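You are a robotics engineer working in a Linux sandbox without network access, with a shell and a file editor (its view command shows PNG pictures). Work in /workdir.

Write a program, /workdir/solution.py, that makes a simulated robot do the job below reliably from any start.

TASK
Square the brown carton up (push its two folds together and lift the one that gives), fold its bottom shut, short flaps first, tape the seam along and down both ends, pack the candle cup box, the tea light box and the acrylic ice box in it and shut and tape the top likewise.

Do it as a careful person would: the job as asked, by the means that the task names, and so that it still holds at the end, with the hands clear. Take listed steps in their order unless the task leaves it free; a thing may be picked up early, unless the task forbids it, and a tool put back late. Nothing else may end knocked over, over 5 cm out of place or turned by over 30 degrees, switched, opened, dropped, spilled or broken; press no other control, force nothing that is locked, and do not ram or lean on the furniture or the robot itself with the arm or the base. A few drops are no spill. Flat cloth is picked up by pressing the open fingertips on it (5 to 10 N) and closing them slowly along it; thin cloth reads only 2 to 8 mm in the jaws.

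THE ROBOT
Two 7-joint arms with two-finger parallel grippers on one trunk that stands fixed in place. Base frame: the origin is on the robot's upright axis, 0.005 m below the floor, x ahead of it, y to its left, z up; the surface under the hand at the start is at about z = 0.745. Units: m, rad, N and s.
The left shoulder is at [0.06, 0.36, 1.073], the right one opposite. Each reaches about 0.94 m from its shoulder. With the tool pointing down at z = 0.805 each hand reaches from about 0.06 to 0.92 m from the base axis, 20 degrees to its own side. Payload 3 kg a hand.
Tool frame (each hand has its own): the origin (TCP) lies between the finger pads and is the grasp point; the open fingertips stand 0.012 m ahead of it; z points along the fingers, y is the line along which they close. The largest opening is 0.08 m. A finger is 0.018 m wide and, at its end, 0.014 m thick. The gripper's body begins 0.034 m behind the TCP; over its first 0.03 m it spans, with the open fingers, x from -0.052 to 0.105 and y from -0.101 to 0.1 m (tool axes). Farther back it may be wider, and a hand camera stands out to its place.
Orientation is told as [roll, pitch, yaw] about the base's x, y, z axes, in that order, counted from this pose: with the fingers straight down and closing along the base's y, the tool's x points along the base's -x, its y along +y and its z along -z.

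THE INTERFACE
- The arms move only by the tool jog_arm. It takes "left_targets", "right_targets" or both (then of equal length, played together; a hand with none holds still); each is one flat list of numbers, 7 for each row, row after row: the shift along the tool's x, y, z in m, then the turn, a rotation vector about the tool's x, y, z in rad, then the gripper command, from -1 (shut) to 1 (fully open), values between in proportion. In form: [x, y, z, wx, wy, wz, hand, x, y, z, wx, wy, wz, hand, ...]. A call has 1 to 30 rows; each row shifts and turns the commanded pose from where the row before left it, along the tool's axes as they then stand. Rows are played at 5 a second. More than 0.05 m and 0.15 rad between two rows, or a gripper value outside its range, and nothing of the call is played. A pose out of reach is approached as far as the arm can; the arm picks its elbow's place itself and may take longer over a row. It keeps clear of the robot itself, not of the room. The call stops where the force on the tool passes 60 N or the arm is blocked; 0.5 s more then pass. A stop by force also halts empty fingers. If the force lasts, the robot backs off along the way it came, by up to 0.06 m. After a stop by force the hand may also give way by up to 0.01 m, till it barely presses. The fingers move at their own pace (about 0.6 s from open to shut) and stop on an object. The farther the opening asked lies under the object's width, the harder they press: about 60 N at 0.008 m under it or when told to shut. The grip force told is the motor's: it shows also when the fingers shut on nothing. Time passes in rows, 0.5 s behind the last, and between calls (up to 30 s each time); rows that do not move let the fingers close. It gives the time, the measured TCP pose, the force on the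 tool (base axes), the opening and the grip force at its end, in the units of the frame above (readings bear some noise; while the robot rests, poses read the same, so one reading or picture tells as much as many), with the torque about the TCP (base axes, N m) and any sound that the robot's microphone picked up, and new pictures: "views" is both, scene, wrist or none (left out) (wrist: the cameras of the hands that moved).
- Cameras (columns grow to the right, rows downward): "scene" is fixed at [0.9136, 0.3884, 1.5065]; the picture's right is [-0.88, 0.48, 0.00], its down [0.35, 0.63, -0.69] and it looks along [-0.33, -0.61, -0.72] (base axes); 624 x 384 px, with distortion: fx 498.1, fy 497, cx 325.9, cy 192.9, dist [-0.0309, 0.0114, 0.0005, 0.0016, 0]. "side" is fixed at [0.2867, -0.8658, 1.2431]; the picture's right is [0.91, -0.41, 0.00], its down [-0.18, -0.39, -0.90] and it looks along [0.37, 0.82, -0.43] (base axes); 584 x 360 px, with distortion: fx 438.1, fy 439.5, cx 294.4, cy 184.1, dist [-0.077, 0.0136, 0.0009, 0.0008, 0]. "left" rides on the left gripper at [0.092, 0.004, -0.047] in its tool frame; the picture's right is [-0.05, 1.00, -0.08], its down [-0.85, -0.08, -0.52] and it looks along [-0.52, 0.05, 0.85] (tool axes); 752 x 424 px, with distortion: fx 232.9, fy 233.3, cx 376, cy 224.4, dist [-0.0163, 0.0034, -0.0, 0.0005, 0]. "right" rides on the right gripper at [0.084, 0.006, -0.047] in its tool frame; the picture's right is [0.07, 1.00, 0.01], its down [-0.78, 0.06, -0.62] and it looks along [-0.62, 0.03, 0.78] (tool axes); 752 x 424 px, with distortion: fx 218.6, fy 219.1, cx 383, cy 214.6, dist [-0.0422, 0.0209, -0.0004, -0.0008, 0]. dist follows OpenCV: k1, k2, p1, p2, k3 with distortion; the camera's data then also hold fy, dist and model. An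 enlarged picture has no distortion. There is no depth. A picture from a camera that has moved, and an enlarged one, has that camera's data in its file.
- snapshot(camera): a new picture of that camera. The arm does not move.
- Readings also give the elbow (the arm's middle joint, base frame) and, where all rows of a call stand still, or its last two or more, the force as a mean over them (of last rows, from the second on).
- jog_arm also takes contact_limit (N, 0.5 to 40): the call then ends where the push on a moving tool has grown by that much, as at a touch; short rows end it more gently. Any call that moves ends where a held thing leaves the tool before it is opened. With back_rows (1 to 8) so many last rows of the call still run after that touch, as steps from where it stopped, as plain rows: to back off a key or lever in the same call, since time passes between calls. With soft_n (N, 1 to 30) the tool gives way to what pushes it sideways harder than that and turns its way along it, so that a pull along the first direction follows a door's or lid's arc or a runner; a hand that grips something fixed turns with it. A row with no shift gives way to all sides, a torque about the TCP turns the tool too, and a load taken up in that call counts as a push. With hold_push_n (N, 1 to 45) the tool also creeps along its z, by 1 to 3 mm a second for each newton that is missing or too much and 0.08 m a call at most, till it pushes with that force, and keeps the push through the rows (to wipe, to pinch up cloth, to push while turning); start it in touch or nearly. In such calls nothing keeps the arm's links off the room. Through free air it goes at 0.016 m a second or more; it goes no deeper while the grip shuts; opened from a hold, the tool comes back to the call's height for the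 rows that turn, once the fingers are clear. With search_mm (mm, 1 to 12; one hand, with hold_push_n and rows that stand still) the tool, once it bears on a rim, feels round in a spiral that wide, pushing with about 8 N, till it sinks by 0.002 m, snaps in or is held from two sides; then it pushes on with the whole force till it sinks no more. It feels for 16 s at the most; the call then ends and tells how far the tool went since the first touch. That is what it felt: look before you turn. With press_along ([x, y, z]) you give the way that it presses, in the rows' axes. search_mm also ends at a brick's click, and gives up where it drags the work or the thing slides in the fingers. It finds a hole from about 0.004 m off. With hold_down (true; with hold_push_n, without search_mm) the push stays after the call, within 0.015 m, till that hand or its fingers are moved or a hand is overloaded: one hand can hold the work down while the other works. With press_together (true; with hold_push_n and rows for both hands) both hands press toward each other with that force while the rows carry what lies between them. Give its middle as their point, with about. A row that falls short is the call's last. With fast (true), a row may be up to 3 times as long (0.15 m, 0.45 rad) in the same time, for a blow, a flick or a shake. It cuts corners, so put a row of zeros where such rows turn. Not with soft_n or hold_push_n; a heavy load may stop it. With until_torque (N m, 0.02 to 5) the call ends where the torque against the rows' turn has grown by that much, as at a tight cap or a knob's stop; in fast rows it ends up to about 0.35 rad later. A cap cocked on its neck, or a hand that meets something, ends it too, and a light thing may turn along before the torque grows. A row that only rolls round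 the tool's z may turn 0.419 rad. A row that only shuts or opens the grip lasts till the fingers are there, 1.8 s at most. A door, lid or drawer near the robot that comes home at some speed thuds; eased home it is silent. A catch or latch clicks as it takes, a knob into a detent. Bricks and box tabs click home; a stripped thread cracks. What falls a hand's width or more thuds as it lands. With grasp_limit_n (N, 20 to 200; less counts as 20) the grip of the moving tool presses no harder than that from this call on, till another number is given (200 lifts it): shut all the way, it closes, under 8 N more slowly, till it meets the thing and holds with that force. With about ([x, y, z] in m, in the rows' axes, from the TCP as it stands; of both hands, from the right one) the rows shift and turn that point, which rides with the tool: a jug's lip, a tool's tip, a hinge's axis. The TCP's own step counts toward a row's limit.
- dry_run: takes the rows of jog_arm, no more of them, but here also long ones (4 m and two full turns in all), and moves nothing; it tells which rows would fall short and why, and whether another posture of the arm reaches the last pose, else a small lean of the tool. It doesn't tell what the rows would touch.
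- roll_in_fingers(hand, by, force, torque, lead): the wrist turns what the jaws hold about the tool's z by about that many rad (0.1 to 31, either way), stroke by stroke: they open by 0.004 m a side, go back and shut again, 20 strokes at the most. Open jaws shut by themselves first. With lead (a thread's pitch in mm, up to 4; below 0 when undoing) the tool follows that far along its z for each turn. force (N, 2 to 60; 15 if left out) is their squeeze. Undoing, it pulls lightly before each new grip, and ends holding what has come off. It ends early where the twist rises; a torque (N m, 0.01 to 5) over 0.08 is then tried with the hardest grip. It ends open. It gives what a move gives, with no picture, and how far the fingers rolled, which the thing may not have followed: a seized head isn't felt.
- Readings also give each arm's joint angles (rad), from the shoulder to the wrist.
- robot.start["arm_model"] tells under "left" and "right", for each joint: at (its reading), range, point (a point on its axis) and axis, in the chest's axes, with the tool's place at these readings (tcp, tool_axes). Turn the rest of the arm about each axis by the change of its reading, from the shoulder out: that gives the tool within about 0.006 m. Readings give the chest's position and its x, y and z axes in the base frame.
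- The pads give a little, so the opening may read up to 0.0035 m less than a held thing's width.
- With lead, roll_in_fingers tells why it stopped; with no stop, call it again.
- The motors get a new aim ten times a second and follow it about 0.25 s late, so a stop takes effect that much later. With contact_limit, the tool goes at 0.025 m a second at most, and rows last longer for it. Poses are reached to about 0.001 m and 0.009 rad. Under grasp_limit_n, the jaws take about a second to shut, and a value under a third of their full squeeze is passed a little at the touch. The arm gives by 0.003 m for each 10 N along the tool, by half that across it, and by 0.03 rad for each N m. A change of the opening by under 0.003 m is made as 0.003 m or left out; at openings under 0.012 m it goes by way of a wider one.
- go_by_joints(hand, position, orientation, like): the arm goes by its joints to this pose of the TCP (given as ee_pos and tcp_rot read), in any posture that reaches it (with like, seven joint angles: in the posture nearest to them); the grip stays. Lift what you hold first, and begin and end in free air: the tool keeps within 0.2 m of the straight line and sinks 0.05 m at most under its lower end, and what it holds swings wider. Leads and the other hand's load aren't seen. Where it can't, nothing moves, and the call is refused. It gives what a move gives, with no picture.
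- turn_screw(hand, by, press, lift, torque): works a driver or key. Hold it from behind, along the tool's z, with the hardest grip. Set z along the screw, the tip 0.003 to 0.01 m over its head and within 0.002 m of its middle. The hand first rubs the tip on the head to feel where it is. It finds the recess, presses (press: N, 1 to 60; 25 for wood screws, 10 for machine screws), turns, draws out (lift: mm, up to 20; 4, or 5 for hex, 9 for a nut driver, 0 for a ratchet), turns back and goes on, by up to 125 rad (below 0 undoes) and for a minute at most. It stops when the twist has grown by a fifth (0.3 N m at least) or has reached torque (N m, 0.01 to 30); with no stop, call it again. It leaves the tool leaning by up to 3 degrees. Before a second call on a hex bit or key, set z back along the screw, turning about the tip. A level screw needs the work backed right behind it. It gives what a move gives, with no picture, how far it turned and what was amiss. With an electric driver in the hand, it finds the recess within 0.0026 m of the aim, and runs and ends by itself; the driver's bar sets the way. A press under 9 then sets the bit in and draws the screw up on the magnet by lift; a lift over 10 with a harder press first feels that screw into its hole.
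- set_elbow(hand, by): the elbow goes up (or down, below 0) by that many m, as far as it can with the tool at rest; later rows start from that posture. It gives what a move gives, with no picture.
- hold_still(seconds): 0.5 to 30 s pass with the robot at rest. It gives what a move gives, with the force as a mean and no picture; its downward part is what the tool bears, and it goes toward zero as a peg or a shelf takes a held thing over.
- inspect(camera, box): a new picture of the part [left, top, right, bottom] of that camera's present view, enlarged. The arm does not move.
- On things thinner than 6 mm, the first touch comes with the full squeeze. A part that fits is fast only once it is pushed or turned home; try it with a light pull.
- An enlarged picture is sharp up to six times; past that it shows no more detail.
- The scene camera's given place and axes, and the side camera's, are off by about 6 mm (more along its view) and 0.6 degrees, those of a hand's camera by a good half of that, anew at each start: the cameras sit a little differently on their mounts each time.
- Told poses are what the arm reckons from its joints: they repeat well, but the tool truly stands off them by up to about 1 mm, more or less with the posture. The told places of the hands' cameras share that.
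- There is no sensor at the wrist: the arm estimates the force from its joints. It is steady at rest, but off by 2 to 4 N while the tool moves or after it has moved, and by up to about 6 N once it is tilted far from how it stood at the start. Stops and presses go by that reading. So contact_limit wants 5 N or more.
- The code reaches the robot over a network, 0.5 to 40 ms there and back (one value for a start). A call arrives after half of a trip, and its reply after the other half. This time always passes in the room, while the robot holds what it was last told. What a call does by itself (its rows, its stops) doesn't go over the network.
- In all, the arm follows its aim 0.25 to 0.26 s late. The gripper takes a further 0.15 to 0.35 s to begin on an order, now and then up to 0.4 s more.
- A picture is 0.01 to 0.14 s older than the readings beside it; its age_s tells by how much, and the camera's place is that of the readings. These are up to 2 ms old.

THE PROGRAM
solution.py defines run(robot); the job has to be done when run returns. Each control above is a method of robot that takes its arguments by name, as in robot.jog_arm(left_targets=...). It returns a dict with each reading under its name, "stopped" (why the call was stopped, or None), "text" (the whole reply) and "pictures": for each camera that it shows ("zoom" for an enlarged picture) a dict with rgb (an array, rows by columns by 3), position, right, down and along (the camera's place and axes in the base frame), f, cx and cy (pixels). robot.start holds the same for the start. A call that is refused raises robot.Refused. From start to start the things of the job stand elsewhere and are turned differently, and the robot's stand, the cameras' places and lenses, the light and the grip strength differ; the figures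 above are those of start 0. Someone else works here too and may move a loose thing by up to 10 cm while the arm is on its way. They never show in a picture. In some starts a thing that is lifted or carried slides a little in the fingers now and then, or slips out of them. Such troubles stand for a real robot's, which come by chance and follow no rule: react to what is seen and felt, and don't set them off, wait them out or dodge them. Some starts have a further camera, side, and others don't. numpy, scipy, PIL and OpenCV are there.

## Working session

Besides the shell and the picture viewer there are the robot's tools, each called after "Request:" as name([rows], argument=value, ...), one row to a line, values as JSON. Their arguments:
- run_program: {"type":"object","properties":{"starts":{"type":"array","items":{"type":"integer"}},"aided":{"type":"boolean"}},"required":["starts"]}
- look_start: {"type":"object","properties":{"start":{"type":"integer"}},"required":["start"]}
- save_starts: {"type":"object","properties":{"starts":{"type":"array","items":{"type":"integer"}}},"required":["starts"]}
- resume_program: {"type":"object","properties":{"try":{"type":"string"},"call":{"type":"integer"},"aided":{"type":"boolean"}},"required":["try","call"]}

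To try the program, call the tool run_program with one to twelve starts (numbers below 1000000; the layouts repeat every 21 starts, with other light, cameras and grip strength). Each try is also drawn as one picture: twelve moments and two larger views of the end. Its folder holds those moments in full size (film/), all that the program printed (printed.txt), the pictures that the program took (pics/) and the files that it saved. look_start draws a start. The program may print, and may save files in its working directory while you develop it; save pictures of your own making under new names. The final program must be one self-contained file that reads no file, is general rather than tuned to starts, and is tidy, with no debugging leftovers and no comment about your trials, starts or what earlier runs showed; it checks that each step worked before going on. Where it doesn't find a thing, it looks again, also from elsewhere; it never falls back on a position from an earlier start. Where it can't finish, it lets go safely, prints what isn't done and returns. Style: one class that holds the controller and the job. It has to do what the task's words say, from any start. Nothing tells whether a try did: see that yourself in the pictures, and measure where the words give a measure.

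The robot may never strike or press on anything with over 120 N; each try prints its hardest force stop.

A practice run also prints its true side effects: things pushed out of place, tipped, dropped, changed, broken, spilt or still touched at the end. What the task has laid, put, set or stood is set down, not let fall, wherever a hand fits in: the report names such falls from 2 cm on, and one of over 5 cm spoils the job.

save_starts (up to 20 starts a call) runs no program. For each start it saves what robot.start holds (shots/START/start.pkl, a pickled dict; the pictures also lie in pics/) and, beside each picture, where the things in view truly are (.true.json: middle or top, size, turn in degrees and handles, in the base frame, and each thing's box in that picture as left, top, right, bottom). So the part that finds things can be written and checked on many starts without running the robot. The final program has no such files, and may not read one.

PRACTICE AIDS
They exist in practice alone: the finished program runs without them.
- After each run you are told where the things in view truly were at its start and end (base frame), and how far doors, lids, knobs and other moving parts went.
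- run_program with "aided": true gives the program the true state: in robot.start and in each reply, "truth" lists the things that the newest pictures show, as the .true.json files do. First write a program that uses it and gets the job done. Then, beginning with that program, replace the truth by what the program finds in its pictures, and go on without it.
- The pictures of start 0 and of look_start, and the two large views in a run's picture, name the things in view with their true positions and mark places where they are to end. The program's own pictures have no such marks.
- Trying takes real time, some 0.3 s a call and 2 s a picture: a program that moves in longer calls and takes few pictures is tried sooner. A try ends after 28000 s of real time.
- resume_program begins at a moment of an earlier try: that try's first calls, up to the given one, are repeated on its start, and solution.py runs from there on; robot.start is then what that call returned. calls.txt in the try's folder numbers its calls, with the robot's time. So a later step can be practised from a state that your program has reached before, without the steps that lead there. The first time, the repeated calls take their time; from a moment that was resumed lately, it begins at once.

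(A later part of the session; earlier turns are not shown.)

```bash
cd /workdir && cat src/a_head.py src/f_open.py
```

```text
"""Erects a flat carton, tapes its bottom, packs three boxes into it and tapes its top."""
import re
from contextlib import suppress
from itertools import islice, product, takewhile
from types import SimpleNamespace

import cv2
import numpy as np
from scipy.optimize import minimize
from scipy.spatial.transform import Rotation

X, Y, UP = np.eye(3)
DOWN = np.diag([-1.0, 1.0, -1.0])
NOWHERE = np.zeros((0, 3))
HANDS = ("left", "right")
SIDE = {"left": 1.0, "right": -1.0}
OTHER = {"left": "right", "right": "left"}
OPEN, SHUT, LEAST_STEP = 1.0, -1.0, 0.003
ARM, TABLE = 0.715, 0.743
ATTEMPTS, MOST_CALLS = 5, 30
REST = [0.0, -0.3, 0.0, 2.4, 0.0, 1.0, 0.0]
# Where the left hand looks round from: x, y, z, turn inward and tilt. The right hand mirrors it.
SURVEY = ((0.48, 0.2, 1.16, 0, -12), (0.72, 0.25, 1.1, 0, 0), (0.6, 0.17, 1.13, 85, -8), (0.6, 0.14, 1.13, 165, -15))

# The carton, in metres: wall lengths, hinge heights over its middle, flaps.
LENGTH, WIDTH, BOARD = 0.19, 0.135, 0.0035
LONG_HINGE, SHORT_HINGE, FLAP = 0.0503, 0.046, 0.0675
TO_FLAP_TIPS, TO_SHUT_FACE = 0.119, 0.0538
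FLAT = 2.0
# Opening it: the angle between its walls, how far the hands press past the folds, and the lean of each hand.
OPENING = ((FLAT, -0.02, 10, 20), (FLAT, 0, 10, 20), (FLAT, 0.018, 10, 20), (6, 0.018, 10, 20), (15, 0.012, 10, 20),
           (30, 0.007, 10, 20), (45, 0.005, 12, 25), (60, 0.001, 25, 30), (72, 0.001, 31, 30), (83, 0.001, 31, 30))
# Pushing a flap: its fold, how far from its hinge it is touched, and the hand's lean.
# The pads meet the flap squarely as long as they can: slanted, they slip, and the light carton slides away.
PUSHING = ((-62, 0.05, 62), (-25, 0.044, 84), (0, 0.044, 84), (15, 0.043, 74), (30, 0.043, 62), (45, 0.0385, 57),
           (60, 0.03, 57), (90, 0.027, 57), (105, 0.024, 57), (130, 0.021, 55))
# Bending flaps outward and easing them back: their splay, and how far the carton is lifted by them.
SPLAYING = ((45, 0), (60, 0.01), (75, 0.03), (90, 0.05), (107, 0.08), (90, 0.06), (70, 0.03), (55, 0.01), (55, 0.001))
# Rolling the tape on: places along the seam, and the slope of the gun there.
SEAM = ((0.08, 10), (0.055, 10), (0.025, 10), (-0.005, 10), (-0.025, -5), (-0.045, -18), (-0.065, -32), (-0.085, -45))
# The roller's outermost places: along the seam, over the carton's middle, and the slope of the gun.
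TAPE_CORNERS = ((0.14, 0.1, 10), (0.14, 0.007, 10), (-0.085, 0.062, -45), (-0.12, 0.064, -65), (-0.11, 0.005, -65))

BOXES = {
    "candle cup box": (0.115, 0.052, 0.042),
    "tea light box": (0.12, 0.042, 0.038),
    "acrylic ice box": (0.075, 0.05, 0.04),
}
# Where each goes, along the carton from its middle and over the table, and the roll and the pitch of the hand that
# sets it there: rolled, the hand dips deeper into the opening.
PACKING = {
    "candle cup box": (0.0365, 0.042, 15, 12),
    "tea light box": (-0.0365, 0.043, -15, 12),
    "acrylic ice box": (0.025, 0.0705, 0, 0),
}
# The leans along a box with which a hand may grip it, and the angles by which the gun may droop in the fingers.
PITCHES, DROOPS = (0, -22, 22), (0, 7, 14, 21)

# Colours, as Lab's a and b over its lightness.
TINTS = {"candle cup box": (0.0, 0.0), "tea light box": (-0.26, -0.14), "acrylic ice box": (0.33, -0.39),
         "tape gun": (0.68, 0.47), "leaflet": (0.0, 0.05)}
CELL = 0.003
SETTING, SQUEEZE, HANDLE = 7, 0.005, 0.022
HOLDING_FORCE, ROLLING_FORCE = 20, 8

# Points over a hand's body, camera and neck in the tool frame, and over the end of a forearm from the wrist's joint.
HAND = np.array([*product((-0.045, 0.03), (-0.101, -0.05, 0, 0.05, 0.101), (-0.034, -0.07, -0.11)),
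                 *product((0.074, 0.111), (-0.022, 0.022), (-0.05, -0.086)),
                 *((*rim, z) for rim in ((0.06, 0), (0, 0.06), (-0.06, 0), (0, -0.06))
                   for z in (-0.16, -0.2, -0.24, -0.29))])
FOREARM = np.array([*product((0.04, -0.05, -0.14), (-0.045, 0.04, 0.125), (-0.04, 0.04))])
# The camera and the edges of a fingertip in the tool frame; three places on the tape gun, from where it is gripped.
CAMERA = np.array([0.088, 0.0, -0.047])
FINGERTIP = np.array([[0.0065, 0, 0.012], [-0.0065, 0, 0.012], [0.009, 0, 0.0095], [-0.009, 0, 0.0095]])
ROLL_TOP = np.array([0.074, 0.0275, 0.0245])
ROLLER = np.array([0.1807, -0.0327, 0.0])
SIDE_PLATE = np.array([0.14, -0.01, -0.029])
# A gun that has flipped in a fall looks like its mirror image with the side plate, of these corners, on top.
MIRROR = np.array([1.0, -1.0, 1.0])
PLATE = np.array([(x, y, 0.029) for x, y in ((0, -0.015), (0, 0.041), (0.103, 0.041), (0.182, -0.028),
                                             (0.175, -0.038), (0.13, -0.027))])


def require(condition, complaint):
    if not condition:
        raise RuntimeError(complaint)


def first(entry):
    return entry[0]


# ---------------------------------------------------------------------- geometry

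def length(v):
    return np.linalg.norm(v, axis=-1)


def unit(v):
    return v / length(v)[..., None]


def cos(degrees):
    return np.cos(np.radians(degrees))


def sin(degrees):
    return np.sin(np.radians(degrees))


def wrap(degrees, period=360):
    return (degrees + period / 2) % period - period / 2


def heading(degrees):
    return np.array([cos(degrees), sin(degrees), 0.0])


def bearing(v):
    return np.degrees(np.arctan2(v @ Y, v @ X))


def turn(axis, degrees):
    return Rotation.from_rotvec(np.radians(degrees) * np.asarray(axis, float)).as_matrix()


def frame(z, x):
    """The axes whose z is given and whose x lies nearest to the given one."""
    z = unit(z)
    x = unit(x - z * (x @ z))
    return np.column_stack([x, np.cross(z, x), z])


def slant(out, degrees):
    """The upright, leant toward `out`."""
    return UP * cos(degrees) + out * sin(degrees)


def lean(out, degrees):
    """A tool that points down, its wrist and its camera leant toward `out`."""
    return frame(-slant(out, degrees), slant(out, degrees + 90))


def touching(point, normal, axes):
    """The tool position at which the fingertips touch a plane at `point`."""
    tip = axes[:, 2] * 0.012
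    return point - tip + normal * (tip @ normal - min(FINGERTIP @ axes.T @ normal))


def jaws(opening):
    return float(np.clip(opening / 0.04 - 1, -1, 1))


def back_from(pose, distance):
    return (pose[0] - pose[1][:, 2] * distance, *pose[1:])


def raised(pose, height):
    return (pose[0] + UP * height, *pose[1:])


def alike(pose, other):
    return length(pose[0] - other[0]) < 0.02 and Rotation.from_matrix(pose[1].T @ other[1]).magnitude() < 0.15


# ---------------------------------------------------------------------- the arms

def shoulder(hand):
    return np.array([0.06, 0.36 * SIDE[hand], 1.073])


def nearer_hands(item):
    return sorted(HANDS, key=lambda hand: length(shoulder(hand) - item.middle))


def wrist(hand, position, axes):
    """Where the wrist's joint stands from the shoulder."""
    flange = position - axes[:, 2] * 0.21 - shoulder(hand)
    return flange - 0.088 * unit(flange - axes[:, 2] * (flange @ axes[:, 2:]))


def middle_roll(hand, position):
    return bearing(position - shoulder(hand)) - 45 * SIDE[hand]


def roll_of(hand, position, axes):
    """By how many degrees the tool is rolled from the middle of the wrist's range."""
    return wrap(bearing(np.cross(axes[:, 1], UP) - axes[:, 0]) - middle_roll(hand, position))


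def swing_and_roll(hand, position, axes, before):
    """Splits an orientation into a tilt and a roll that stays in the wrist's range, or close to the roll before."""
    normal = np.cross(-UP, axes[:, 2])
    tilt = normal / max(np.linalg.norm(normal), 1e-9) * np.arccos(np.clip(-axes[2, 2], -1, 1))
    roll = np.radians(middle_roll(hand, position) + roll_of(hand, position, axes))
    step = wrap(roll - before, 2 * np.pi)
    return np.r_[tilt, before + step if abs(step) < 0.4 else roll]


def forearm(joint):
    """The direction of the forearm that brings the wrist's joint to its place."""
    reach = length(joint)[..., None]
    slope = np.arcsin(joint[..., 2:] / reach) - np.arccos(np.minimum((reach + 0.0476 / reach) / 0.786, 1)) - 0.21
    return unit(joint * [1, 1, 0]) * np.cos(slope) + UP * np.sin(slope)


def strain(hand, position, axes):
    """How near a pose comes to the other hand's home or to an end of the reach, the wrist's bend or its roll.
    At the end it is 1."""
    joint = wrist(hand, position, axes)
    reach, sideways = length(joint) / ARM, unit(np.cross(UP, joint))
    bend = np.cross(forearm(joint), sideways) @ axes[:, 2] - (sideways @ axes[:, 2]) ** 2
    roll = abs(roll_of(hand, position, axes)) / (190 + 32 * axes[2, 2])
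    across = 0.73 - SIDE[hand] * (position - axes[:, 2] * 0.1) @ Y
    return np.max([across, reach, 1.24 - reach, 0.78 + 0.4 * bend, 0.7 + 0.3 * roll], axis=0)


def arm_points(hand, position, axes, grip=OPEN):
    """Points over the outside of a hand and its forearm, the twelve of the fingers first."""
    fingers = [(x, side * (0.02 * (grip + 1) + y), z) for side in (-1, 1) for x in (-0.009, 0.009)
               for y, z in ((0, 0.012), (0.014, 0.012), (0.02, -0.012))]
    joint = wrist(hand, position, axes)
    ahead = forearm(joint)
    hinge = unit(np.cross(ahead, axes[:, 2]))
    strut = (shoulder(hand) + joint)[..., None, :] + FOREARM @ np.stack([ahead, hinge, np.cross(ahead, hinge)], axis=-2)
    return np.concatenate([position[..., None, :] + np.r_[fingers, HAND] @ axes.T, strut], axis=-2)


    # ------------------------------------------------------------------ squaring the carton up

    def lay_out(self):
        """Draws the flat carton toward its place till both hands have room to open it."""
        carton, blocks = self.carton, blocks_of(self.others(self.carton))
        self.find(carton)
        for wanted in (0.03, 0.02, 0.012, 0.008, 0.004, 0):
            spare = [room(*way, blocks) for stage in OPENING for way in opening(carton, *stage).items()]
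            spare.append(most_room(self.ways_to_raise(changed(carton, angle=35), 0.02), 0, blocks))
            if min(spare) > wanted or near(carton, self.work.flat, 0.012, 5):
                return
            self.slide(carton, self.work.flat)
        raise RuntimeError("the carton does not slide")

    def open_up(self):
        """Pushes the carton's two folds together and lifts the one that gives."""
        if self.carton.angle > 15 and most_room(self.ways_to_raise(self.carton, 0.02), 0, []) > -0.015:
            return
        self.lay_out()
        stages = [opening(self.carton, *stage) for stage in OPENING]
        self.approach(self.carton, {hand: raised(pose, 0.06) for hand, pose in stages[0].items()})
        self.move({hand: raised(pose, 0.012) for hand, pose in stages[0].items()}, speed=0.08)
        self.settle()
        self.aim = {hand: self.pose(hand) for hand in HANDS}
        self.move(*stages[:2], speed=0.03)
        self.carton.angle = 35.0
        for stage in stages[2:4]:
            self.move(stage, speed=0.015)
        self.move(*stages[4:], speed=0.04, spin=0.25)
        self.log("opened")
        self.wait(SETTING)
        self.move(*stages[:5:-1], *(opening(self.carton, angle, -0.004, 12, 25) for angle in (35, 25)),
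                  speed=0.04, spin=0.25)
        self.move({hand: (position + axes[:, 0] * 0.02 + UP * 0.04,)
                   for hand, (position, axes) in self.aim.items()}, speed=0.1)
        self.find(self.carton)
        require(self.carton.angle > 15, "the carton stays flat")

    def stand_up(self):
        """Lifts the half open carton by a bottom flap, and stands it on its top flaps."""
        carton = self.carton
        if not carton.lying:
            return
        self.open_up()
        hand, before = min(self.ways_to_raise(carton, 0.04), key=lambda way: toil(*way, []))
        pose, goal = dict(raising(carton))[hand], self.upended(carton)
        self.make_way(hand)
        self.approach(carton, {hand: raised(back_from(pose, 0.08), 0.05)})
        self.follow({hand: [raised(before, -0.02), raised(pose, -0.02), raised(pose, 0.005)]}, speed=0.1)
        self.shut_on_flaps([hand], lift=0.18)
        self.move({hand: dangling(pose, carton, goal, 0.06)}, speed=0.12)
        self.log("hanging")
        self.move({hand: dangling(pose, carton, goal, 0)}, speed=0.04)
        vars(carton).update(vars(goal))
        self.let_go([hand])
        self.find_carton()

    def shear(self):
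        """Works the carton past square by its short flaps, so that it springs back to square."""
        carton = self.carton
        goal = changed(self.upended(carton), angle=90.0)
        beyond = 135 if carton.angle < 90 else 70
        self.pinch(held_flaps(carton, False), 5 - np.mean(carton.folds[::2]), 10)
        self.move(bending(held_flaps(carton, False), 25, 0.03), speed=0.1)
        for start, end, seconds in ((carton.angle, beyond, SETTING), (beyond, 90, 0.5)):
            states = [changed(goal, angle=angle) for angle in np.linspace(start, end, 12)]
            self.move(*(bending(held_flaps(state, False), 25, 0.03) for state in states), speed=0.1, spin=0.45)
            self.wait(seconds)
        self.move(bending(held_flaps(goal, False), 12, 0.001), speed=0.05)
        vars(carton).update(vars(goal))
        self.let_go(HANDS)
        self.find_carton()
        require(abs(carton.angle - 90) < 3, "the carton does not stay square")
        self.squared = True
```

```bash
cd /workdir && cat src/a_image.py
```

```text
# ---------------------------------------------------------------------- shapes
# A block is four rows: its middle and its three half edges. A line is its two ends.
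BLOCK_EDGES = np.array([[np.r_[1, np.roll([end, a, b], axis)] for end in (-1, 1)]
                        for a in (-1, 1) for b in (-1, 1) for axis in range(3)])


def thing(name, middle, yaw=0.0, **more):
    return SimpleNamespace(name=name, middle=np.array(middle, float), yaw=yaw, pitch=0.0, frame=np.eye(3),
                           flipped=False, **more)


def laid(box, floor):
    """The ways in which a box may lie at its place on a floor of that height."""
    long, wide, high = BOXES[box.name]
    return [changed(box, size=size, middle=np.r_[box.middle[:2], floor + size[2] / 2])
            for size in ((long, wide, high), (long, high, wide))]


def changed(item, **changes):
    return SimpleNamespace(**{**vars(item), **changes})


def near(item, goal, distance, degrees):
    return np.linalg.norm(item.middle - goal.middle) < distance and abs(item.yaw - goal.yaw) < degrees


def carton_blocks(carton):
    """Walls and flaps. A lying carton is placed by its lowest wall, a standing one by its middle."""
    across, tube = (UP, Y) if carton.lying else (Y, UP)
    short = X * cos(carton.angle) + across * sin(carton.angle)
    end = X * sin(carton.angle) - across * cos(carton.angle)
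    middle = short * WIDTH / 2 * carton.lying
    walls = [(X * LENGTH / 2, end, short * WIDTH / 2, SHORT_HINGE),
             (short * WIDTH / 2, across, X * LENGTH / 2, LONG_HINGE)]
    walls += [(-place, -out, along, hinge) for place, out, along, hinge in walls]
    blocks = []
    for (place, out, along, hinge), upper_fold in zip(walls, carton.folds):
        blocks.append([middle + place + out * BOARD / 2, along, tube * hinge, out * BOARD / 2])
        for way, fold in ((tube, upper_fold), (-tube, carton.lower_fold)):
            flap = (way * cos(fold) - out * sin(fold)) * FLAP / 2
            board = (out * cos(fold) + way * sin(fold)) * BOARD / 2
            blocks.append([middle + place + way * hinge + flap + board, along - unit(along) * 0.003, flap, board])
    return blocks


def ring(middle, radius):
    return [[middle + heading(angle) * radius, middle + heading(angle + 15) * radius] for angle in range(0, 360, 15)]


def edges_of(blocks):
    return np.einsum("eki,bij->bekj", BLOCK_EDGES, blocks).reshape(-1, 2, 3)


def axes_of(item):
    return item.frame @ turn(UP, item.yaw) @ turn(Y, item.pitch)


def shape(item):
    """The blocks that a thing fills and the edges by which it is known, in the base frame."""
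    if item.name == "tape gun":
        blocks = [[X * -0.0515 - UP * 0.001, X * 0.063, Y * 0.0105, UP * 0.0155],
                  [ROLL_TOP - UP * 0.026, X * 0.05, Y * 0.05, UP * 0.025],
                  [X * 0.155 - Y * 0.03, X * 0.035, Y * 0.025, UP * 0.025]]
        lines = [*edges_of(blocks[:1]), *ring(ROLL_TOP, 0.054), *ring(ROLL_TOP, 0.037)]
        if item.flipped:
            lines = [line for line in lines if line[0] @ X < 0 or np.min(line @ Y) > 0.038]
            blocks, lines = blocks * MIRROR, [*lines, *zip(PLATE, np.roll(PLATE, 1, axis=0))] * MIRROR
    elif item.name == "leaflet":
        foot, half, rise = Y * -0.096 + UP * 0.004, X * 0.21, Y * 0.144 + UP * 0.258
        blocks = [[foot + rise / 2 + Y * 0.1, half, rise / 2, Y * 0.1]]
        lines = [[foot - half, foot + half], [foot - half, foot - half + rise], [foot + half, foot + half + rise]]
    else:
        blocks = carton_blocks(item) if item.name == "carton" else [[0 * X, *np.diag(item.size) / 2]]
        lines = edges_of(blocks)
        if item.name == "carton" and min(item.folds) >= 90:
            lid = [UP * (TO_SHUT_FACE - BOARD / 2), X * (LENGTH / 2 - 0.003), Y * (WIDTH / 2), UP * BOARD / 2]
            lines = edges_of([lid, *blocks[::3], *blocks[2::3]])
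    spin = axes_of(item).T
    return np.array(blocks) @ spin + np.outer([1, 0, 0, 0], item.middle), np.array(lines) @ spin + item.middle


def bulk(item):
    """The blocks to keep out of. For the carton, one spans each pair of opposite walls with their flaps."""
    blocks, axes = shape(item)[0], axes_of(item)
    if item.name != "carton":
        return blocks
    pairs = [edges_of(blocks[np.arange(12) // 3 % 2 == long]).reshape(-1, 3) @ axes for long in (0, 1)]
    return [np.r_[[corners.min(axis=0) + corners.max(axis=0)], np.diag(np.ptp(corners, axis=0))] / 2 @ axes.T
            for corners in pairs]


def blocks_of(items):
    return [block for item in items if item for block in bulk(item)]


def outline(item):
    """Points along the edges of a thing's blocks."""
    lines = edges_of(shape(item)[0])
    return np.concatenate([along_lines(lines, *sampling(lines, 0.029)), lines[::3].reshape(-1, 3)])


def between(item, goal):
    """A thing at steps along its straight way to a goal."""
    count = int(np.linalg.norm(goal.middle - item.middle) / 0.03 + abs(goal.yaw - item.yaw) / 10) + 2
    return [changed(item, middle=middle, yaw=yaw)
            for middle, yaw in zip(np.linspace(item.middle, goal.middle, count),
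                                   np.linspace(item.yaw, goal.yaw, count))]


def clearance(points, blocks):
    """How far the nearest of the points stays from the blocks, below 0 inside one.
    Takes many sets of points at once."""
    least = np.ones(points.shape[:-2])
    for middle, *halves in blocks:
        inverse = np.linalg.inv(halves)
        beyond = (abs((points - middle) @ inverse) - 1) / length(inverse.T)
        least = np.minimum(least, beyond.max(axis=-1).min(axis=-1, initial=1.0))
    return least


def sampling(lines, spacing):
    """Spreads points over lines: for each its line and its share of the way along that."""
    counts = np.round(np.linalg.norm(lines[:, 1] - lines[:, 0], axis=1) / spacing + 0.1).astype(int)
    return np.repeat(np.arange(len(lines)), counts), np.concatenate([(np.arange(n) + 0.5) / max(n, 1) for n in counts])


def along_lines(lines, which, share):
    return lines[which, 0] + (lines[which, 1] - lines[which, 0]) * share[:, None]


def in_sight(points, eye, blocks):
    seen = np.ones(len(points), bool)
    for middle, *halves in blocks:
        inverse = np.linalg.inv(halves * (1 - 0.0003 / np.linalg.norm(halves, axis=1))[:, None])
        start, way = (points - middle) @ inverse, (eye - points) @ inverse + 1e-9
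        low, high = (-1 - start) / way, (1 - start) / way
        seen &= np.minimum(low, high).max(axis=1).clip(0) >= np.maximum(low, high).min(axis=1)
    return seen


# ---------------------------------------------------------------------- pictures

def view_of(picture, mount):
    """A picture made ready for measuring. `mount.error` corrects the place and the axes of its camera."""
    lab = cv2.GaussianBlur(cv2.cvtColor(np.float32(picture["rgb"]) / 255, cv2.COLOR_RGB2Lab), (0, 0), 0.7)
    colour = lab * np.float32([1, 1.5, 1.5])
    edges = edge_field(colour)
    return SimpleNamespace(picture=picture, mount=mount, colour=colour,
                           edges=np.float32(np.dstack([edges.real, edges.imag])),
                           tint=lab[..., 1:] / (lab[..., :1] + 16))


def project(view, points):
    """The pixels at which points show; far outside the picture for those behind the camera."""
    picture, error = view.picture, view.mount.error
    axes = np.column_stack([picture["right"], picture["down"], picture["along"]])
    local = (points - picture["position"] - axes @ error[:3]) @ (axes @ Rotation.from_rotvec(error[3:]).as_matrix())
    depth = np.maximum(local[..., 2], 1e-6)
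    x, y = (local[..., 0] / depth).clip(-2.5, 2.5), (local[..., 1] / depth).clip(-1.6, 1.6)
    k1, k2, p1, p2 = picture.get("dist", np.zeros(5))[:4]
    square = x * x + y * y
    scale = np.maximum(1 + square * (k1 + square * k2), 0.75) + 2 * (p1 * y + p2 * x)
    return np.stack([picture["cx"] + picture["f"] * (x * scale + p2 * square),
                     picture["cy"] + picture.get("fy", picture["f"]) * (y * scale + p1 * square)], axis=-1)


def shows(view, pixels):
    return ((pixels > 3) & (pixels < np.array(view.tint.shape[1::-1]) - 4)).all(axis=-1)


def sample(image, pixels):
    return cv2.remap(image, np.float32(pixels), None, cv2.INTER_LINEAR, borderMode=cv2.BORDER_REPLICATE)


def edge_field(image):
    """Edges as complex numbers: the square of the gradient, summed over the colours."""
    gradient = cv2.Sobel(image, -1, 1, 0, scale=1 / 8) + 1j * cv2.Sobel(image, -1, 0, 1, scale=1 / 8)
    return (gradient ** 2).sum(axis=-1)


def level_grid(middle, cells, cell=CELL):
    steps = np.arange(-cells, cells + 1) * cell
    return middle + steps[None, :, None] * X + steps[:, None, None] * Y


def level_maps(views, grid, tint=None, contrast=2.5):
    """What the views agree on in a level plane: its edges, and where it has the given tint."""
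    edges, paint, count = 0, np.zeros(grid.shape[:2]), 0.5
    for view in views:
        pixels = project(view, grid)
        shown, field = shows(view, pixels), edge_field(sample(view.colour, pixels))
        edges, count = edges + shown * field / (abs(field) + contrast ** 2), count + shown
        if tint is not None:
            off = np.linalg.norm(sample(view.tint, pixels) - tint, axis=-1) / (0.15 + 0.15 * np.hypot(*tint))
            paint += shown * np.exp(-off ** 2)
    return edges / count, cv2.blur(paint / count, (3, 3))


def tinted(views, box):
    """The share of a box's top that shows its colour."""
    grid = box.middle + (level_grid(UP, 20, 0.045) * box.size / 2) @ axes_of(box).T
    return np.mean(level_maps(views, grid, TINTS[box.name])[1] > 0.15)


def candidates(views, item, within, yaws):
    """Yields (score, middle, yaw): a thing's own place, then where within that distance its level edges and its
    colour show best."""
    blocks, lines = shape(item)
    lines = lines[abs(lines[:, 1, 2] - lines[:, 0, 2]) < 0.1 * np.linalg.norm(lines[:, 1] - lines[:, 0], axis=1)]
    which, share = sampling(lines, CELL)
    points = along_lines(lines, which, share)
    seen = in_sight(points, item.middle + UP * 0.3, blocks)
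    offsets, outward = points[seen] - item.middle, np.cross(UP, (lines[:, 1] - lines[:, 0])[which[seen]])
    outward /= np.copysign(np.linalg.norm(outward, axis=1), (outward * offsets).sum(axis=1))[:, None]
    reach, rim = int(within / CELL), int(np.linalg.norm(offsets[:, :2], axis=1).max() / CELL) + 6
    scores = np.zeros((len(yaws), 2 * reach + 1, 2 * reach + 1), np.float32)
    layers = np.round((offsets[:, 2] - offsets[:, 2].max()) / 0.009)
    for part in (layers == layer for layer in np.unique(layers) if np.mean(layers == layer) > 0.05):
        grid = level_grid(item.middle + UP * offsets[part, 2].mean(), reach + rim)
        edges, paint = level_maps(views, grid, TINTS.get(item.name))
        maps = cv2.GaussianBlur(np.float32(np.dstack([edges.real, edges.imag, paint])), (0, 0), 0.8)
        for score, yaw in zip(scores, yaws):
            places, outs = (vectors[part] @ turn(UP, yaw - item.yaw).T for vectors in (offsets, outward))
            doubled = (outs[:, 0] + 1j * outs[:, 1]) ** 2
            pattern = np.zeros((2 * rim + 1, 2 * rim + 1, 3), np.float32)
            for channel, aside, weight in ((0, 0, doubled.real), (1, 0, doubled.imag), (2, -0.01, 1), (2, 0.012, -0.8)):
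                cells = np.round((places + outs * aside) / CELL).astype(int) + rim
                np.add.at(pattern, (cells[:, 1], cells[:, 0], channel), weight)
            score += cv2.matchTemplate(maps, pattern, cv2.TM_CCORR) / len(offsets)
    grid = level_grid(item.middle, reach)
    yield float(scores[abs(yaws - item.yaw).argmin(), reach, reach]), item.middle, item.yaw
    while scores.max() > 0:
        best = np.unravel_index(scores.argmax(), scores.shape)
        yield float(scores[best]), grid[best[1:]], float(yaws[best[0]])
        scores[:, np.linalg.norm(grid - grid[best[1:]], axis=-1) < rim * CELL / 2] = 0


def edge_profiles(view, pixels, normals, span):
    """For each pixel, how clearly an edge crosses its normal at every half pixel within the span."""
    field = sample(view.edges, pixels[:, None] + normals[:, None] * np.arange(-span, span + 0.1, 0.5)[:, None])
    doubled = np.column_stack([normals[:, 0] ** 2 - normals[:, 1] ** 2, 2 * normals[:, 0] * normals[:, 1]])
    strength = np.float32((field * doubled[:, None]).sum(axis=-1).clip(0))
    return strength / (cv2.dilate(strength, np.ones((1, 9))) + 1.5 ** 2)


def normals_of(pixels, ahead):
    return unit((ahead - pixels)[:, ::-1] * [1, -1] + 1e-12)


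def line_support(views, lines, blocks):
    """The share of the lines, as far as they are in sight, that lies on the pictures' edges."""
    which, share = sampling(lines, 0.006)
    points, found = along_lines(lines, which, share), [np.zeros(15)]
    for view in views:
        pixels = project(view, points)
        normals = normals_of(pixels, project(view, along_lines(lines, which, share + 0.01)))
        seen = shows(view, pixels) & in_sight(points, view.picture["position"], blocks)
        found.append(edge_profiles(view, pixels, normals, 4)[seen, 6:11].max(axis=1))
    return np.concatenate(found).mean()


def seen_fold(views, carton, index):
    """The fold at which the tip and the sides of an upper flap show. Where none shows, it is the one expected."""
    found = [(0.53, carton.folds[index])]
    for fold in range(-60, 76, 2):
        blocks = shape(changed(carton, folds=np.where(np.arange(4) == index, fold, carton.folds)))[0]
        lines = edges_of(blocks[[3 * index + 1]])
        tip, flanks = (line_support(views, part, blocks) for part in (lines[6::3], lines[1::3]))
        found.append((np.sqrt(tip * flanks), fold))
    return max(found)[1]


def tape_contrast(view, carton):
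    """How far the tape's colour stands out from the card's along the seam and down both ends, as far as these are
    in sight."""
    line = [X * along + UP * TO_SHUT_FACE for along in np.linspace(-0.08, 0.08, 17)]
    line += [X * end * (LENGTH / 2 + BOARD) + UP * height for end in (-1, 1) for height in (0.036, 0.028, 0.02)]
    line = carton.middle + line @ axes_of(carton).T
    across = np.outer([-0.012, -0.008, 0.008, 0.012, -0.05, -0.042, 0.042, 0.05], heading(carton.yaw + carton.angle))
    tints = sample(view.tint, project(view, line[:, None] + across))
    seen = in_sight(line, view.picture["position"], shape(carton)[0])
    return seen * length(tints[:, :4].mean(axis=1) - tints[:, 4:].mean(axis=1))


def adjust(knobs, amounts):
    for (owner, name, step), amount in zip(knobs, amounts):
        setattr(owner, name, getattr(owner, name) + step * amount)


def best_amounts(profiles, slopes, span, blurs):
    """The knob amounts that bring the most points onto edges; `slopes` tells the pixels that each moves them."""
    rows, amounts = np.arange(len(profiles)), np.zeros(slopes.shape[1])

    def cost(trial, table):
        place = (2 * (slopes @ trial + span)).clip(0, 4 * span - 1e-3)
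        low, high = table[rows, place.astype(int)], table[rows, place.astype(int) + 1]
        return trial @ trial - (low + (high - low) * (place % 1)).sum(), 2 * trial - 2 * (high - low) @ slopes

    for blur in blurs:
        blurred = cv2.GaussianBlur(profiles, (0, 1), 2 * blur)
        for knob in np.eye(len(amounts)):
            amounts = min(amounts + knob * np.linspace(-1, 1, 21)[:, None], key=lambda trial: cost(trial, blurred)[0])
        amounts = minimize(cost, amounts, args=(blurred,), jac=True, method="BFGS", options={"maxiter": 80}).x
    return amounts, -cost(amounts, profiles)[0] / len(profiles)


def fit(views, items, knobs, span=16):
    """Turns knobs, (owner, attribute, likely error), till the things' edges lie on the pictures'.
    Returns the share that do."""
    def outlines():
        return [np.concatenate(parts) for parts in zip(*map(shape, items))]

    def trace(ahead=0.0):
        points = along_lines(outlines()[1], which, share + ahead)
        return np.concatenate([project(view, points[mask]) for view, mask in zip(views, masks)])

    support = 0.0
    for blurs in ((3, 1.5), (1.2, 0.6)):
        blocks, lines = outlines()
        which, share = sampling(lines, 0.009)
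        spots = along_lines(lines, which, share)
        masks = [shows(view, project(view, spots)) & in_sight(spots, view.picture["position"], blocks)
                 for view in views]
        owner = np.repeat(np.arange(len(views)), np.sum(masks, axis=1))
        if len(owner) < 20:
            return 0.0
        pixels = trace()
        normals = normals_of(pixels, trace(0.01))
        profiles = np.concatenate([edge_profiles(views[n], pixels[owner == n], normals[owner == n], span)
                                   for n in np.unique(owner)])
        slopes = []
        for knob in knobs:
            adjust([knob], [0.01])
            slopes.append(((trace() - pixels) * normals).sum(axis=1) * 100)
            adjust([knob], [-0.01])
        amounts, support = best_amounts(profiles, np.column_stack(slopes), span, blurs)
        adjust(knobs, amounts)
    return support


def knobs_of(item, height=0.0):
    knobs = [(item, "middle", X * 0.008), (item, "middle", Y * 0.008), (item, "middle", UP * height),
             (item, "yaw", 5.0)]
    if item.name == "carton" and item.angle != FLAT:
        knobs += [(item, "angle", 6.0)] + [(item, "folds", flap * 10)
                                           for flap in np.eye(4)[item.folds < 85] if not item.lying]
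    return knobs


def locate(views, item, within, yaws, tries=4, height=0.0, outside=None):
    """Moves a thing to the place that the pictures bear out best. Returns the share of its edges that show there."""
    found = []
    for score, middle, yaw in islice(candidates(views, item, within, yaws), tries):
        trial = changed(item, middle=middle, yaw=yaw)
        support = fit(views, [trial], knobs_of(trial, height))
        support -= 0.3 * (item.name in BOXES and tinted(views, trial) < 0.3)
        if not (outside and near(trial, outside, 0.09, 360)):
            found.append((score + 2 * support, support, trial))
    _, support, trial = max(found, key=lambda entry: entry[0], default=(0, 0.0, item))
    vars(item).update(vars(trial))
    return support


def table_edges(views, height, inside):
    """Up to four square-set lines, (outward normal, offset), that show clearly round the points known to be on
    the table."""
    grid = level_grid(np.r_[inside.mean(axis=0)[:2], height], 230)
    edges = level_maps(views, grid, contrast=5.0)[0]
    points, edges = grid[abs(edges) > 0.15], edges[abs(edges) > 0.15]
    lines = []
    for angle in np.arange(0, 360, 0.5):
        normal, least = heading(angle), (inside @ heading(angle)).max()
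        cells = ((points @ normal - least) / CELL + 1).clip(0, 150).astype(int)
        votes = np.bincount(cells, (edges * np.exp(-2j * np.radians(angle))).real.clip(0) ** 2, 151)[1:-1]
        votes = np.convolve(votes, [-1, -1, 0, 1, 2, 1, 0, -1, -1], "same")
        lines.append((votes.max(), normal, least + (votes.argmax() + 0.5) * CELL))
    best = max((lines[start::180] for start in range(180)), key=lambda four: sum(map(first, four)))
    return [(normal, offset) for votes, normal, offset in best if votes > 100]


def short_of_wall(leaflet, edges):
    """A line, (normal, offset), that keeps the hands off the wall behind the leaflet."""
    back = heading(leaflet.yaw + 90)
    lines = [(-normal, 0.64 - offset) for normal, offset in edges if normal @ back < -0.8]
    return lines[0] if lines else (back, leaflet.middle @ back)
```

```bash
cd /workdir && cat src/a_poses.py src/j_job.py | head -340
```

```text
# ---------------------------------------------------------------------- poses of the hands

def opening(carton, angle, press, prop_lean, lift_lean):
    """Both hands at the folds of the lying carton: one props the fold on the table, the other lifts the one
    that gives."""
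    along, edge = heading(carton.yaw), FINGERTIP[3]
    prop, lifter = HANDS if along[1] < 0 else HANDS[::-1]
    low = carton.middle - along * LENGTH / 2
    high = carton.middle + along * LENGTH / 2 + slant(along, 90 - angle) * WIDTH
    prop_axes, lift_axes = lean(-along, prop_lean), lean(along, lift_lean)
    height = 0.0155 * sin(prop_lean) + 0.0025 * cos(prop_lean) + 0.0004 - BOARD
    steep = angle > 50
    inward = press / 2 + steep * (height * cos(angle) - BOARD) / sin(angle)
    return {prop: (low + UP * height + along * inward - prop_axes @ edge, prop_axes, jaws(0.04)),
            lifter: (high - unit(high - low) * press / 2 + steep * (UP * 0.003 - along * 0.002) - lift_axes @ edge,
                     lift_axes, jaws(0.04))}


def raising(carton, away=0.0):
    """The ways, (hand, pose), to take the bottom flap of the lying carton's uppermost wall, or to stand `away`
    from it."""
    along, bottom = heading(carton.yaw), heading(carton.yaw - 90)
    hinge = carton.middle + slant(along, 90 - carton.angle) * WIDTH + bottom * (LONG_HINGE + away)
    return [(hand, (*on_flap(hinge - slant(bottom, 45) * 0.014, bottom, along * along[1] * SIDE[hand], 45), OPEN))
            for hand in HANDS]


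def dangling(pose, carton, goal, height):
    """Where a hand's pose on that flap comes to when the carton hangs so high over a goal."""
    out, camera = heading(goal.yaw + 90), turn(UP, goal.yaw - carton.yaw) @ pose[1][:, 0]
    return hinge_of(goal, out) + UP * (0.054 + height), frame(-slant(out, 5 + 83 * height), camera)


def sides(carton, long):
    """The outward direction of the long or the short wall that faces each hand."""
    out = heading(carton.yaw + 90 + (0 if long else carton.angle))
    toward = out if long else heading(carton.yaw)
    return {hand: out * np.copysign(SIDE[hand], (out @ toward) * toward[1] * SIDE[hand]) for hand in HANDS}


def hinge_of(carton, out):
    """The middle of the upper hinge of the wall that faces `out`."""
    along, across = heading(carton.yaw), heading(carton.yaw + carton.angle)
    if abs(out @ along) < 0.1:
        return carton.middle + across * np.sign(out @ across) * WIDTH / 2 + UP * LONG_HINGE
    return carton.middle + along * np.sign(out @ along) * LENGTH / 2 + UP * SHORT_HINGE


def held_flaps(carton, long):
    """For each hand its flap: the hinge, the outward direction and the side of the hand's camera."""
    return {hand: (hinge_of(carton, out), out, np.cross(UP, out) * SIDE[hand])
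            for hand, out in sides(carton, long).items()}


def on_flap(hinge, out, camera, splay, tilt=None):
    """A hand that holds a flap which is splayed outward by so many degrees."""
    return hinge + slant(out, splay) * 0.05, frame(-slant(out, splay if tilt is None else tilt), camera)


def bending(flaps, splay, lift):
    return {hand: raised(on_flap(*flap, splay), lift) for hand, flap in flaps.items()}


def flap_index(carton, out):
    return int(np.argmax([heading(carton.yaw + side + wall) @ out
                          for side in (-90, 90) for wall in (carton.angle, 180)]))


def near_flap(carton):
    """The outward direction of the open flap that faces the robot, or else the left."""
    outs = [out for long in (False, True) for out in sides(carton, long).values()]
    return min(outs, key=lambda out: out @ [1, -0.5, 0] + (carton.folds[flap_index(carton, out)] > 20))


def far_side(carton):
    """The outward direction of the long wall that faces away from the robot."""
    return heading(wrap(carton.yaw + 90, 180))


def swivelling(carton, goal, by):
    """The carton's near flap at steps along a turn and a slide to a goal."""
    out, flaps = near_flap(carton), []
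    for step in between(carton, changed(carton, middle=goal, yaw=carton.yaw + by)):
        turned = turn(UP, step.yaw - carton.yaw) @ out
        flaps.append((hinge_of(step, turned), turned, np.cross(turned, UP)))
    return flaps


def on_face(carton, out, fold, radius, axes):
    """A hand whose fingertips touch the outside of a flap that is folded inward by so many degrees."""
    normal = slant(out, 90 - fold)
    return touching(hinge_of(carton, out) + slant(out, -fold) * radius + normal * BOARD, normal, axes), axes, jaws(0.07)


def pushing(carton, outs, fold, away=0.0):
    """Hands that push their flaps in from the side, or stand `away` from them."""
    folds, radii, leans = np.transpose(PUSHING)
    return {hand: back_from(on_face(carton, out, fold, np.interp(fold, folds, radii),
                                    lean(out, np.interp(fold, folds, leans))), away)
            for hand, out in outs.items()}


def pressing(carton, out):
    """The poses through which a hand presses a half folded long flap home from above."""
    return [on_face(carton, out, fold, 0.046, frame(-slant(out, 18), -out)) for fold in (35, 52, 67, 84, 100)]


def bracing(carton, hand):
    """The poses through which a hand presses its half folded long flap home with one finger, till the other one
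    stands against the wall below."""
    hinge, out, camera = held_flaps(carton, True)[hand]
    axes, gap = frame(-slant(out, 35), camera), 0.057
    edge = axes[:, 2] * 0.012 + slant(out, -55) * gap / 2
    return [(hinge + slant(out, -fold) * 0.0445 + slant(out, 90 - fold) * BOARD - edge, axes, jaws(gap))
            for fold in (35, 52, 67, 84, 98)]


def trapping(carton, fold, height, away=0.0):
    """The left hand on the side edge of the far long flap, or `away` from it; the right one's open fingertips so high
    over both short flaps."""
    out, side = far_side(carton), np.cross(UP, far_side(carton))
    flap = slant(out, -fold)
    edge = hinge_of(carton, out) + flap * 0.061 + side * (LENGTH / 2 - 0.013)
    return {"left": back_from((edge, frame(-side - flap * 0.15, -flap)), away),
            "right": (carton.middle - out * 0.03 + UP * (SHORT_HINGE + BOARD + 0.012 + height), frame(-UP, -out), OPEN)}


def clasping(carton, lift, turned, squeeze):
    """Both hands with their fingertips on the long walls of the carton, which is lifted and turned end over end."""
    outs, poses = sides(carton, True), {}
    for hand, out in outs.items():
        axes = turn(outs["left"], turned) @ lean(out, 77 + 26 * turned / 180)
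        spot = carton.middle + UP * (lift - 0.009) + out * (WIDTH / 2 + BOARD - squeeze)
        poses[hand] = touching(spot, out, axes), axes, OPEN
    return poses


def shifting(carton):
    """The hands that take a standing carton along: one at an open flap if there is one, or else both at its walls."""
    if min(carton.folds) < 20:
        return {"left": on_flap(*swivelling(carton, carton.middle, 0)[0], 20)}
    return clasping(carton, 0.02, 2 * carton.lower_fold, -0.03)


def seam(carton):
    """The direction of the seam, away from the robot."""
    return heading(wrap(carton.yaw, 180))


def rolling(carton, along, up, slope):
    """The tape gun with its roller at a place of the carton's section along the seam."""
    ahead = seam(carton)
    axes = frame(np.cross(ahead, UP), -slant(ahead, slope))
    return changed(thing("tape gun", carton.middle + ahead * along + UP * up - axes @ ROLLER), frame=axes)


def grips(item, pitches):
    """The ways, (hand, pose), to grip the tape gun by its handle or a box across its width. Where any grip will do,
    a gun that points toward the robot is gripped the other way round."""
    along = heading(item.yaw)
    if item.name == "tape gun":
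        position = item.middle + UP * 0.001 - along * 0.02 * item.flipped
        averted = pitches == PITCHES and abs(roll_of("right", position, frame(-UP, -along))) > 140
        return [("right", (position, frame(-UP, along if averted else -along), jaws(0.055)))]
    _, width, height = item.size
    poses = [(item.middle + UP * (height / 2 - 0.015) + slant(way, pitch) * 0.012, frame(-slant(way, pitch), -way),
              jaws(width + 0.016)) for way in (along, -along) for pitch in pitches]
    return [(hand, pose) for pose in poses for hand in HANDS]


def on_roll(gun, short, tilt, gap):
    """The way to set the edge of the right hand's far pad on the gun's roll, so far short of its middle."""
    roll = gun.middle + axes_of(gun) @ ROLL_TOP
    out = unit((roll - shoulder("right")) * [1, 1, 0])
    axes = frame(-slant(out, -tilt), np.cross(out, UP))
    return "right", (roll - out * short - axes @ [0, -gap / 2, 0.012], axes, jaws(gap))


def presses(item):
    """The ways, (hand, pose), to set fingertips on a thing's top. On the tape gun they reach as far as they can."""
    if item.name == "tape gun":
        ways = [on_roll(item, short, tilt, 0.05) for short in (0.022, 0.028, 0.034, 0.04) for tilt in (33, 38)]
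        return [min(ways, key=lambda way: max(strain("right", *way[1][:2]), 0.992))]
    if item.name == "carton":
        spot, grip = item.middle + heading(item.yaw) * LENGTH / 2 + UP * 0.008, OPEN
        leans = product(range(0, 360, 45), (0, -18, 18))
    else:
        spot, grip = item.middle + UP * item.size[2] / 2, jaws(item.size[0] - 0.045)
        leans = (90, 0), (270, 0)
    tools = [lean(heading(item.yaw + yaw), tilt) for yaw, tilt in leans]
    return [(hand, (touching(spot, UP, axes), axes, grip)) for axes in tools for hand in HANDS]


def leading(hand, poses):
    """How far the fingertips go ahead of the wrist's joint on their way through the poses."""
    steps = np.diff([*map(first, poses)], axis=0)
    return max((pose[0] - shoulder(hand) - wrist(hand, *pose[:2])) @ step / (length(step) + 0.001)
               for pose, step in zip(poses, steps))


def tows(item):
    """The ways, (hand, pose), to grip a thing from afar: by an end, or the tape gun between its roll and the boss
    on its hub."""
    if item.name == "carton":
        return []
    if item.name in BOXES:
        return [(hand, (position - unit(axes[:, 2] * [1, 1, 0]) * (item.size[0] / 2 - 0.022), axes, grip))
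                for hand, (position, axes, grip) in grips(item, (-22, 22, 35))]
    back = -heading(item.yaw)
    ways = [("right", (item.middle + back * 0.095 + UP * 0.001, lean(back, tilt), jaws(0.055)))
            for tilt in (0, 12, 24, 32)]
    return ways + [on_roll(item, 0.0535 - 0.08 * cos(tilt), tilt, 0.08) for tilt in (14, 23)]


def carried(pose, item, goal):
    """Where a hand's pose on a thing comes to when the thing is brought to a goal."""
    spin = axes_of(goal) @ axes_of(item).T
    return (goal.middle + spin @ (pose[0] - item.middle), spin @ pose[1], *pose[2:])


def room(hand, pose, blocks):
    """How much a pose has to spare, in the arm's reach and round the hand."""
    return np.minimum(ARM * (1 - strain(hand, *pose[:2])), clearance(arm_points(hand, *pose), blocks))


def toil(hand, pose, blocks):
    """Ranks poses: by their strain, unless they lack reach or room."""
    effort = max(strain(hand, *pose[:2]), 0.88)
    return effort ** 8 + 1000 * max(effort - 0.985, 0) - 200 * min(room(hand, pose, blocks), 0.005)


def most_room(ways, shifts, blocks):
    """The room that the best of the ways has, for each shift of these."""
    return np.max([room(hand, (pose[0] + shifts, *pose[1:]), blocks) for hand, pose in ways], axis=0)


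def reach_to_spare(stages, shifts):
    """How much reach the arms have to spare through all stages, for each shift of these."""
    return ARM * (1 - np.max([strain(hand, pose[0] + shifts, pose[1])
                              for stage in stages for hand, pose in stage.items()], axis=0))


def taken_up(stages, items):
    """Points, about a centimetre apart, over the hands at all stages and over the things."""
    points = np.concatenate([arm_points(hand, *pose) for stage in stages for hand, pose in stage.items()]
                            + [*map(outline, items)])
    return points[np.unique(np.round(points / 0.01), axis=0, return_index=True)[1]]


def leaving_room(options, count):
    """Of the options, (effort, thing at a place), the one that is easiest together with so many more apart from it."""
    options = sorted(options, key=first)[::len(options) // 700 + 1]
    efforts, rims = np.array([effort for effort, _ in options]), np.array([outline(item) for _, item in options])
    apart = free = np.array([clearance(rims, blocks_of([item])) > 0.042 for _, item in options])
    total = 1.01 * efforts
    for _ in range(count):
        further = np.where(free, efforts, 9)
        total, free = total + further.min(axis=1), free & apart[further.argmin(axis=1)]
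    return options[total.argmin()][1]


def risk(*margins):
    """Grows steeply as any of the margins shrinks, and passes 1 before one is used up."""
    return sum(np.exp(-margin / 0.012) for margin in margins)
    # ------------------------------------------------------------------ the job

    def come_clear(self):
        """Lets go, sets down what is held and brings the hands clear."""
        self.aim, self.holding_down = {hand: self.pose(hand) for hand in HANDS}, False
        load = self.load
        if load and not self.has_load():
            self.load, self.slipped = None, load.item
            load.item.middle = np.r_[self.aim[load.hand][0][:2], load.item.middle[2]]
        free = [hand for hand in HANDS if not self.load or hand != load.hand]
        self.settle(free, OPEN)
        with suppress(RuntimeError):
            self.withdraw(free, 0.03)
        self.home(*free)
        if self.load:
            self.home(load.hand)
            self.set_down(changed(load.item), over=0.05, slack=0.06)
            self.home(load.hand)

    def recover(self):
        for _ in range(3):
            with suppress(RuntimeError, self.robot.Refused):
                return self.come_clear()
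        raise RuntimeError("the hands do not come clear")

    def insist(self, step, *arguments):
        """Takes a step; where that fails, lets go, looks again and takes it anew."""
        for attempt in range(1, ATTEMPTS + 1):
            try:
                if self.work and attempt > 1:
                    self.find(self.carton) if self.carton.lying else self.find_carton()
                    if self.squared and step != self.pack:
                        self.restore_carton()
                return step(*arguments)
            except (RuntimeError, self.robot.Refused) as trouble:
                print("Trouble:", trouble)
                self.log("trouble")
                self.recover()
                if attempt == ATTEMPTS:
                    raise

    def parts(self):
        long_flaps = [(self.trap_short_flaps,), (self.swivel, True), (self.fold_last_flap,)]
        return [
            ("finding the things and making room", [(self.survey,), (self.make_room_to_open,)]),
            ("squaring the carton up", [(self.open_up,), (self.fetch_gun,), (self.stand_up,), (self.shear,)]),
            ("folding the bottom shut", [(self.fold_short_flaps, 130), *long_flaps]),
            ("taping the bottom", [(self.make_room_to_tape,), (self.tape,), (self.ready_gun,)]),
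            ("turning the carton over",
             [(self.turn_over,), (self.splay, True), (self.swivel, False), (self.splay, False)]),
            *(("packing the " + name, [(self.pack, name), (self.find_carton,)]) for name in PACKING),
            ("folding the top shut", [(self.restore_carton,), (self.fold_short_flaps, 105), *long_flaps]),
            ("taping the top", [(self.tape,)]),
            ("putting the tape gun back", [(self.put_gun_back,), (self.home, *HANDS)]),
        ]

    def run(self):
        parts = self.parts()
        try:
            while parts:
                for step in parts[0][1]:
                    self.insist(*step)
                parts.pop(0)
            print("The carton is packed, shut and taped.")
        except (RuntimeError, self.robot.Refused) as trouble:
            print("Stopped (%s). Not done: %s, and all that follows it." % (trouble, parts[0][0]))
```

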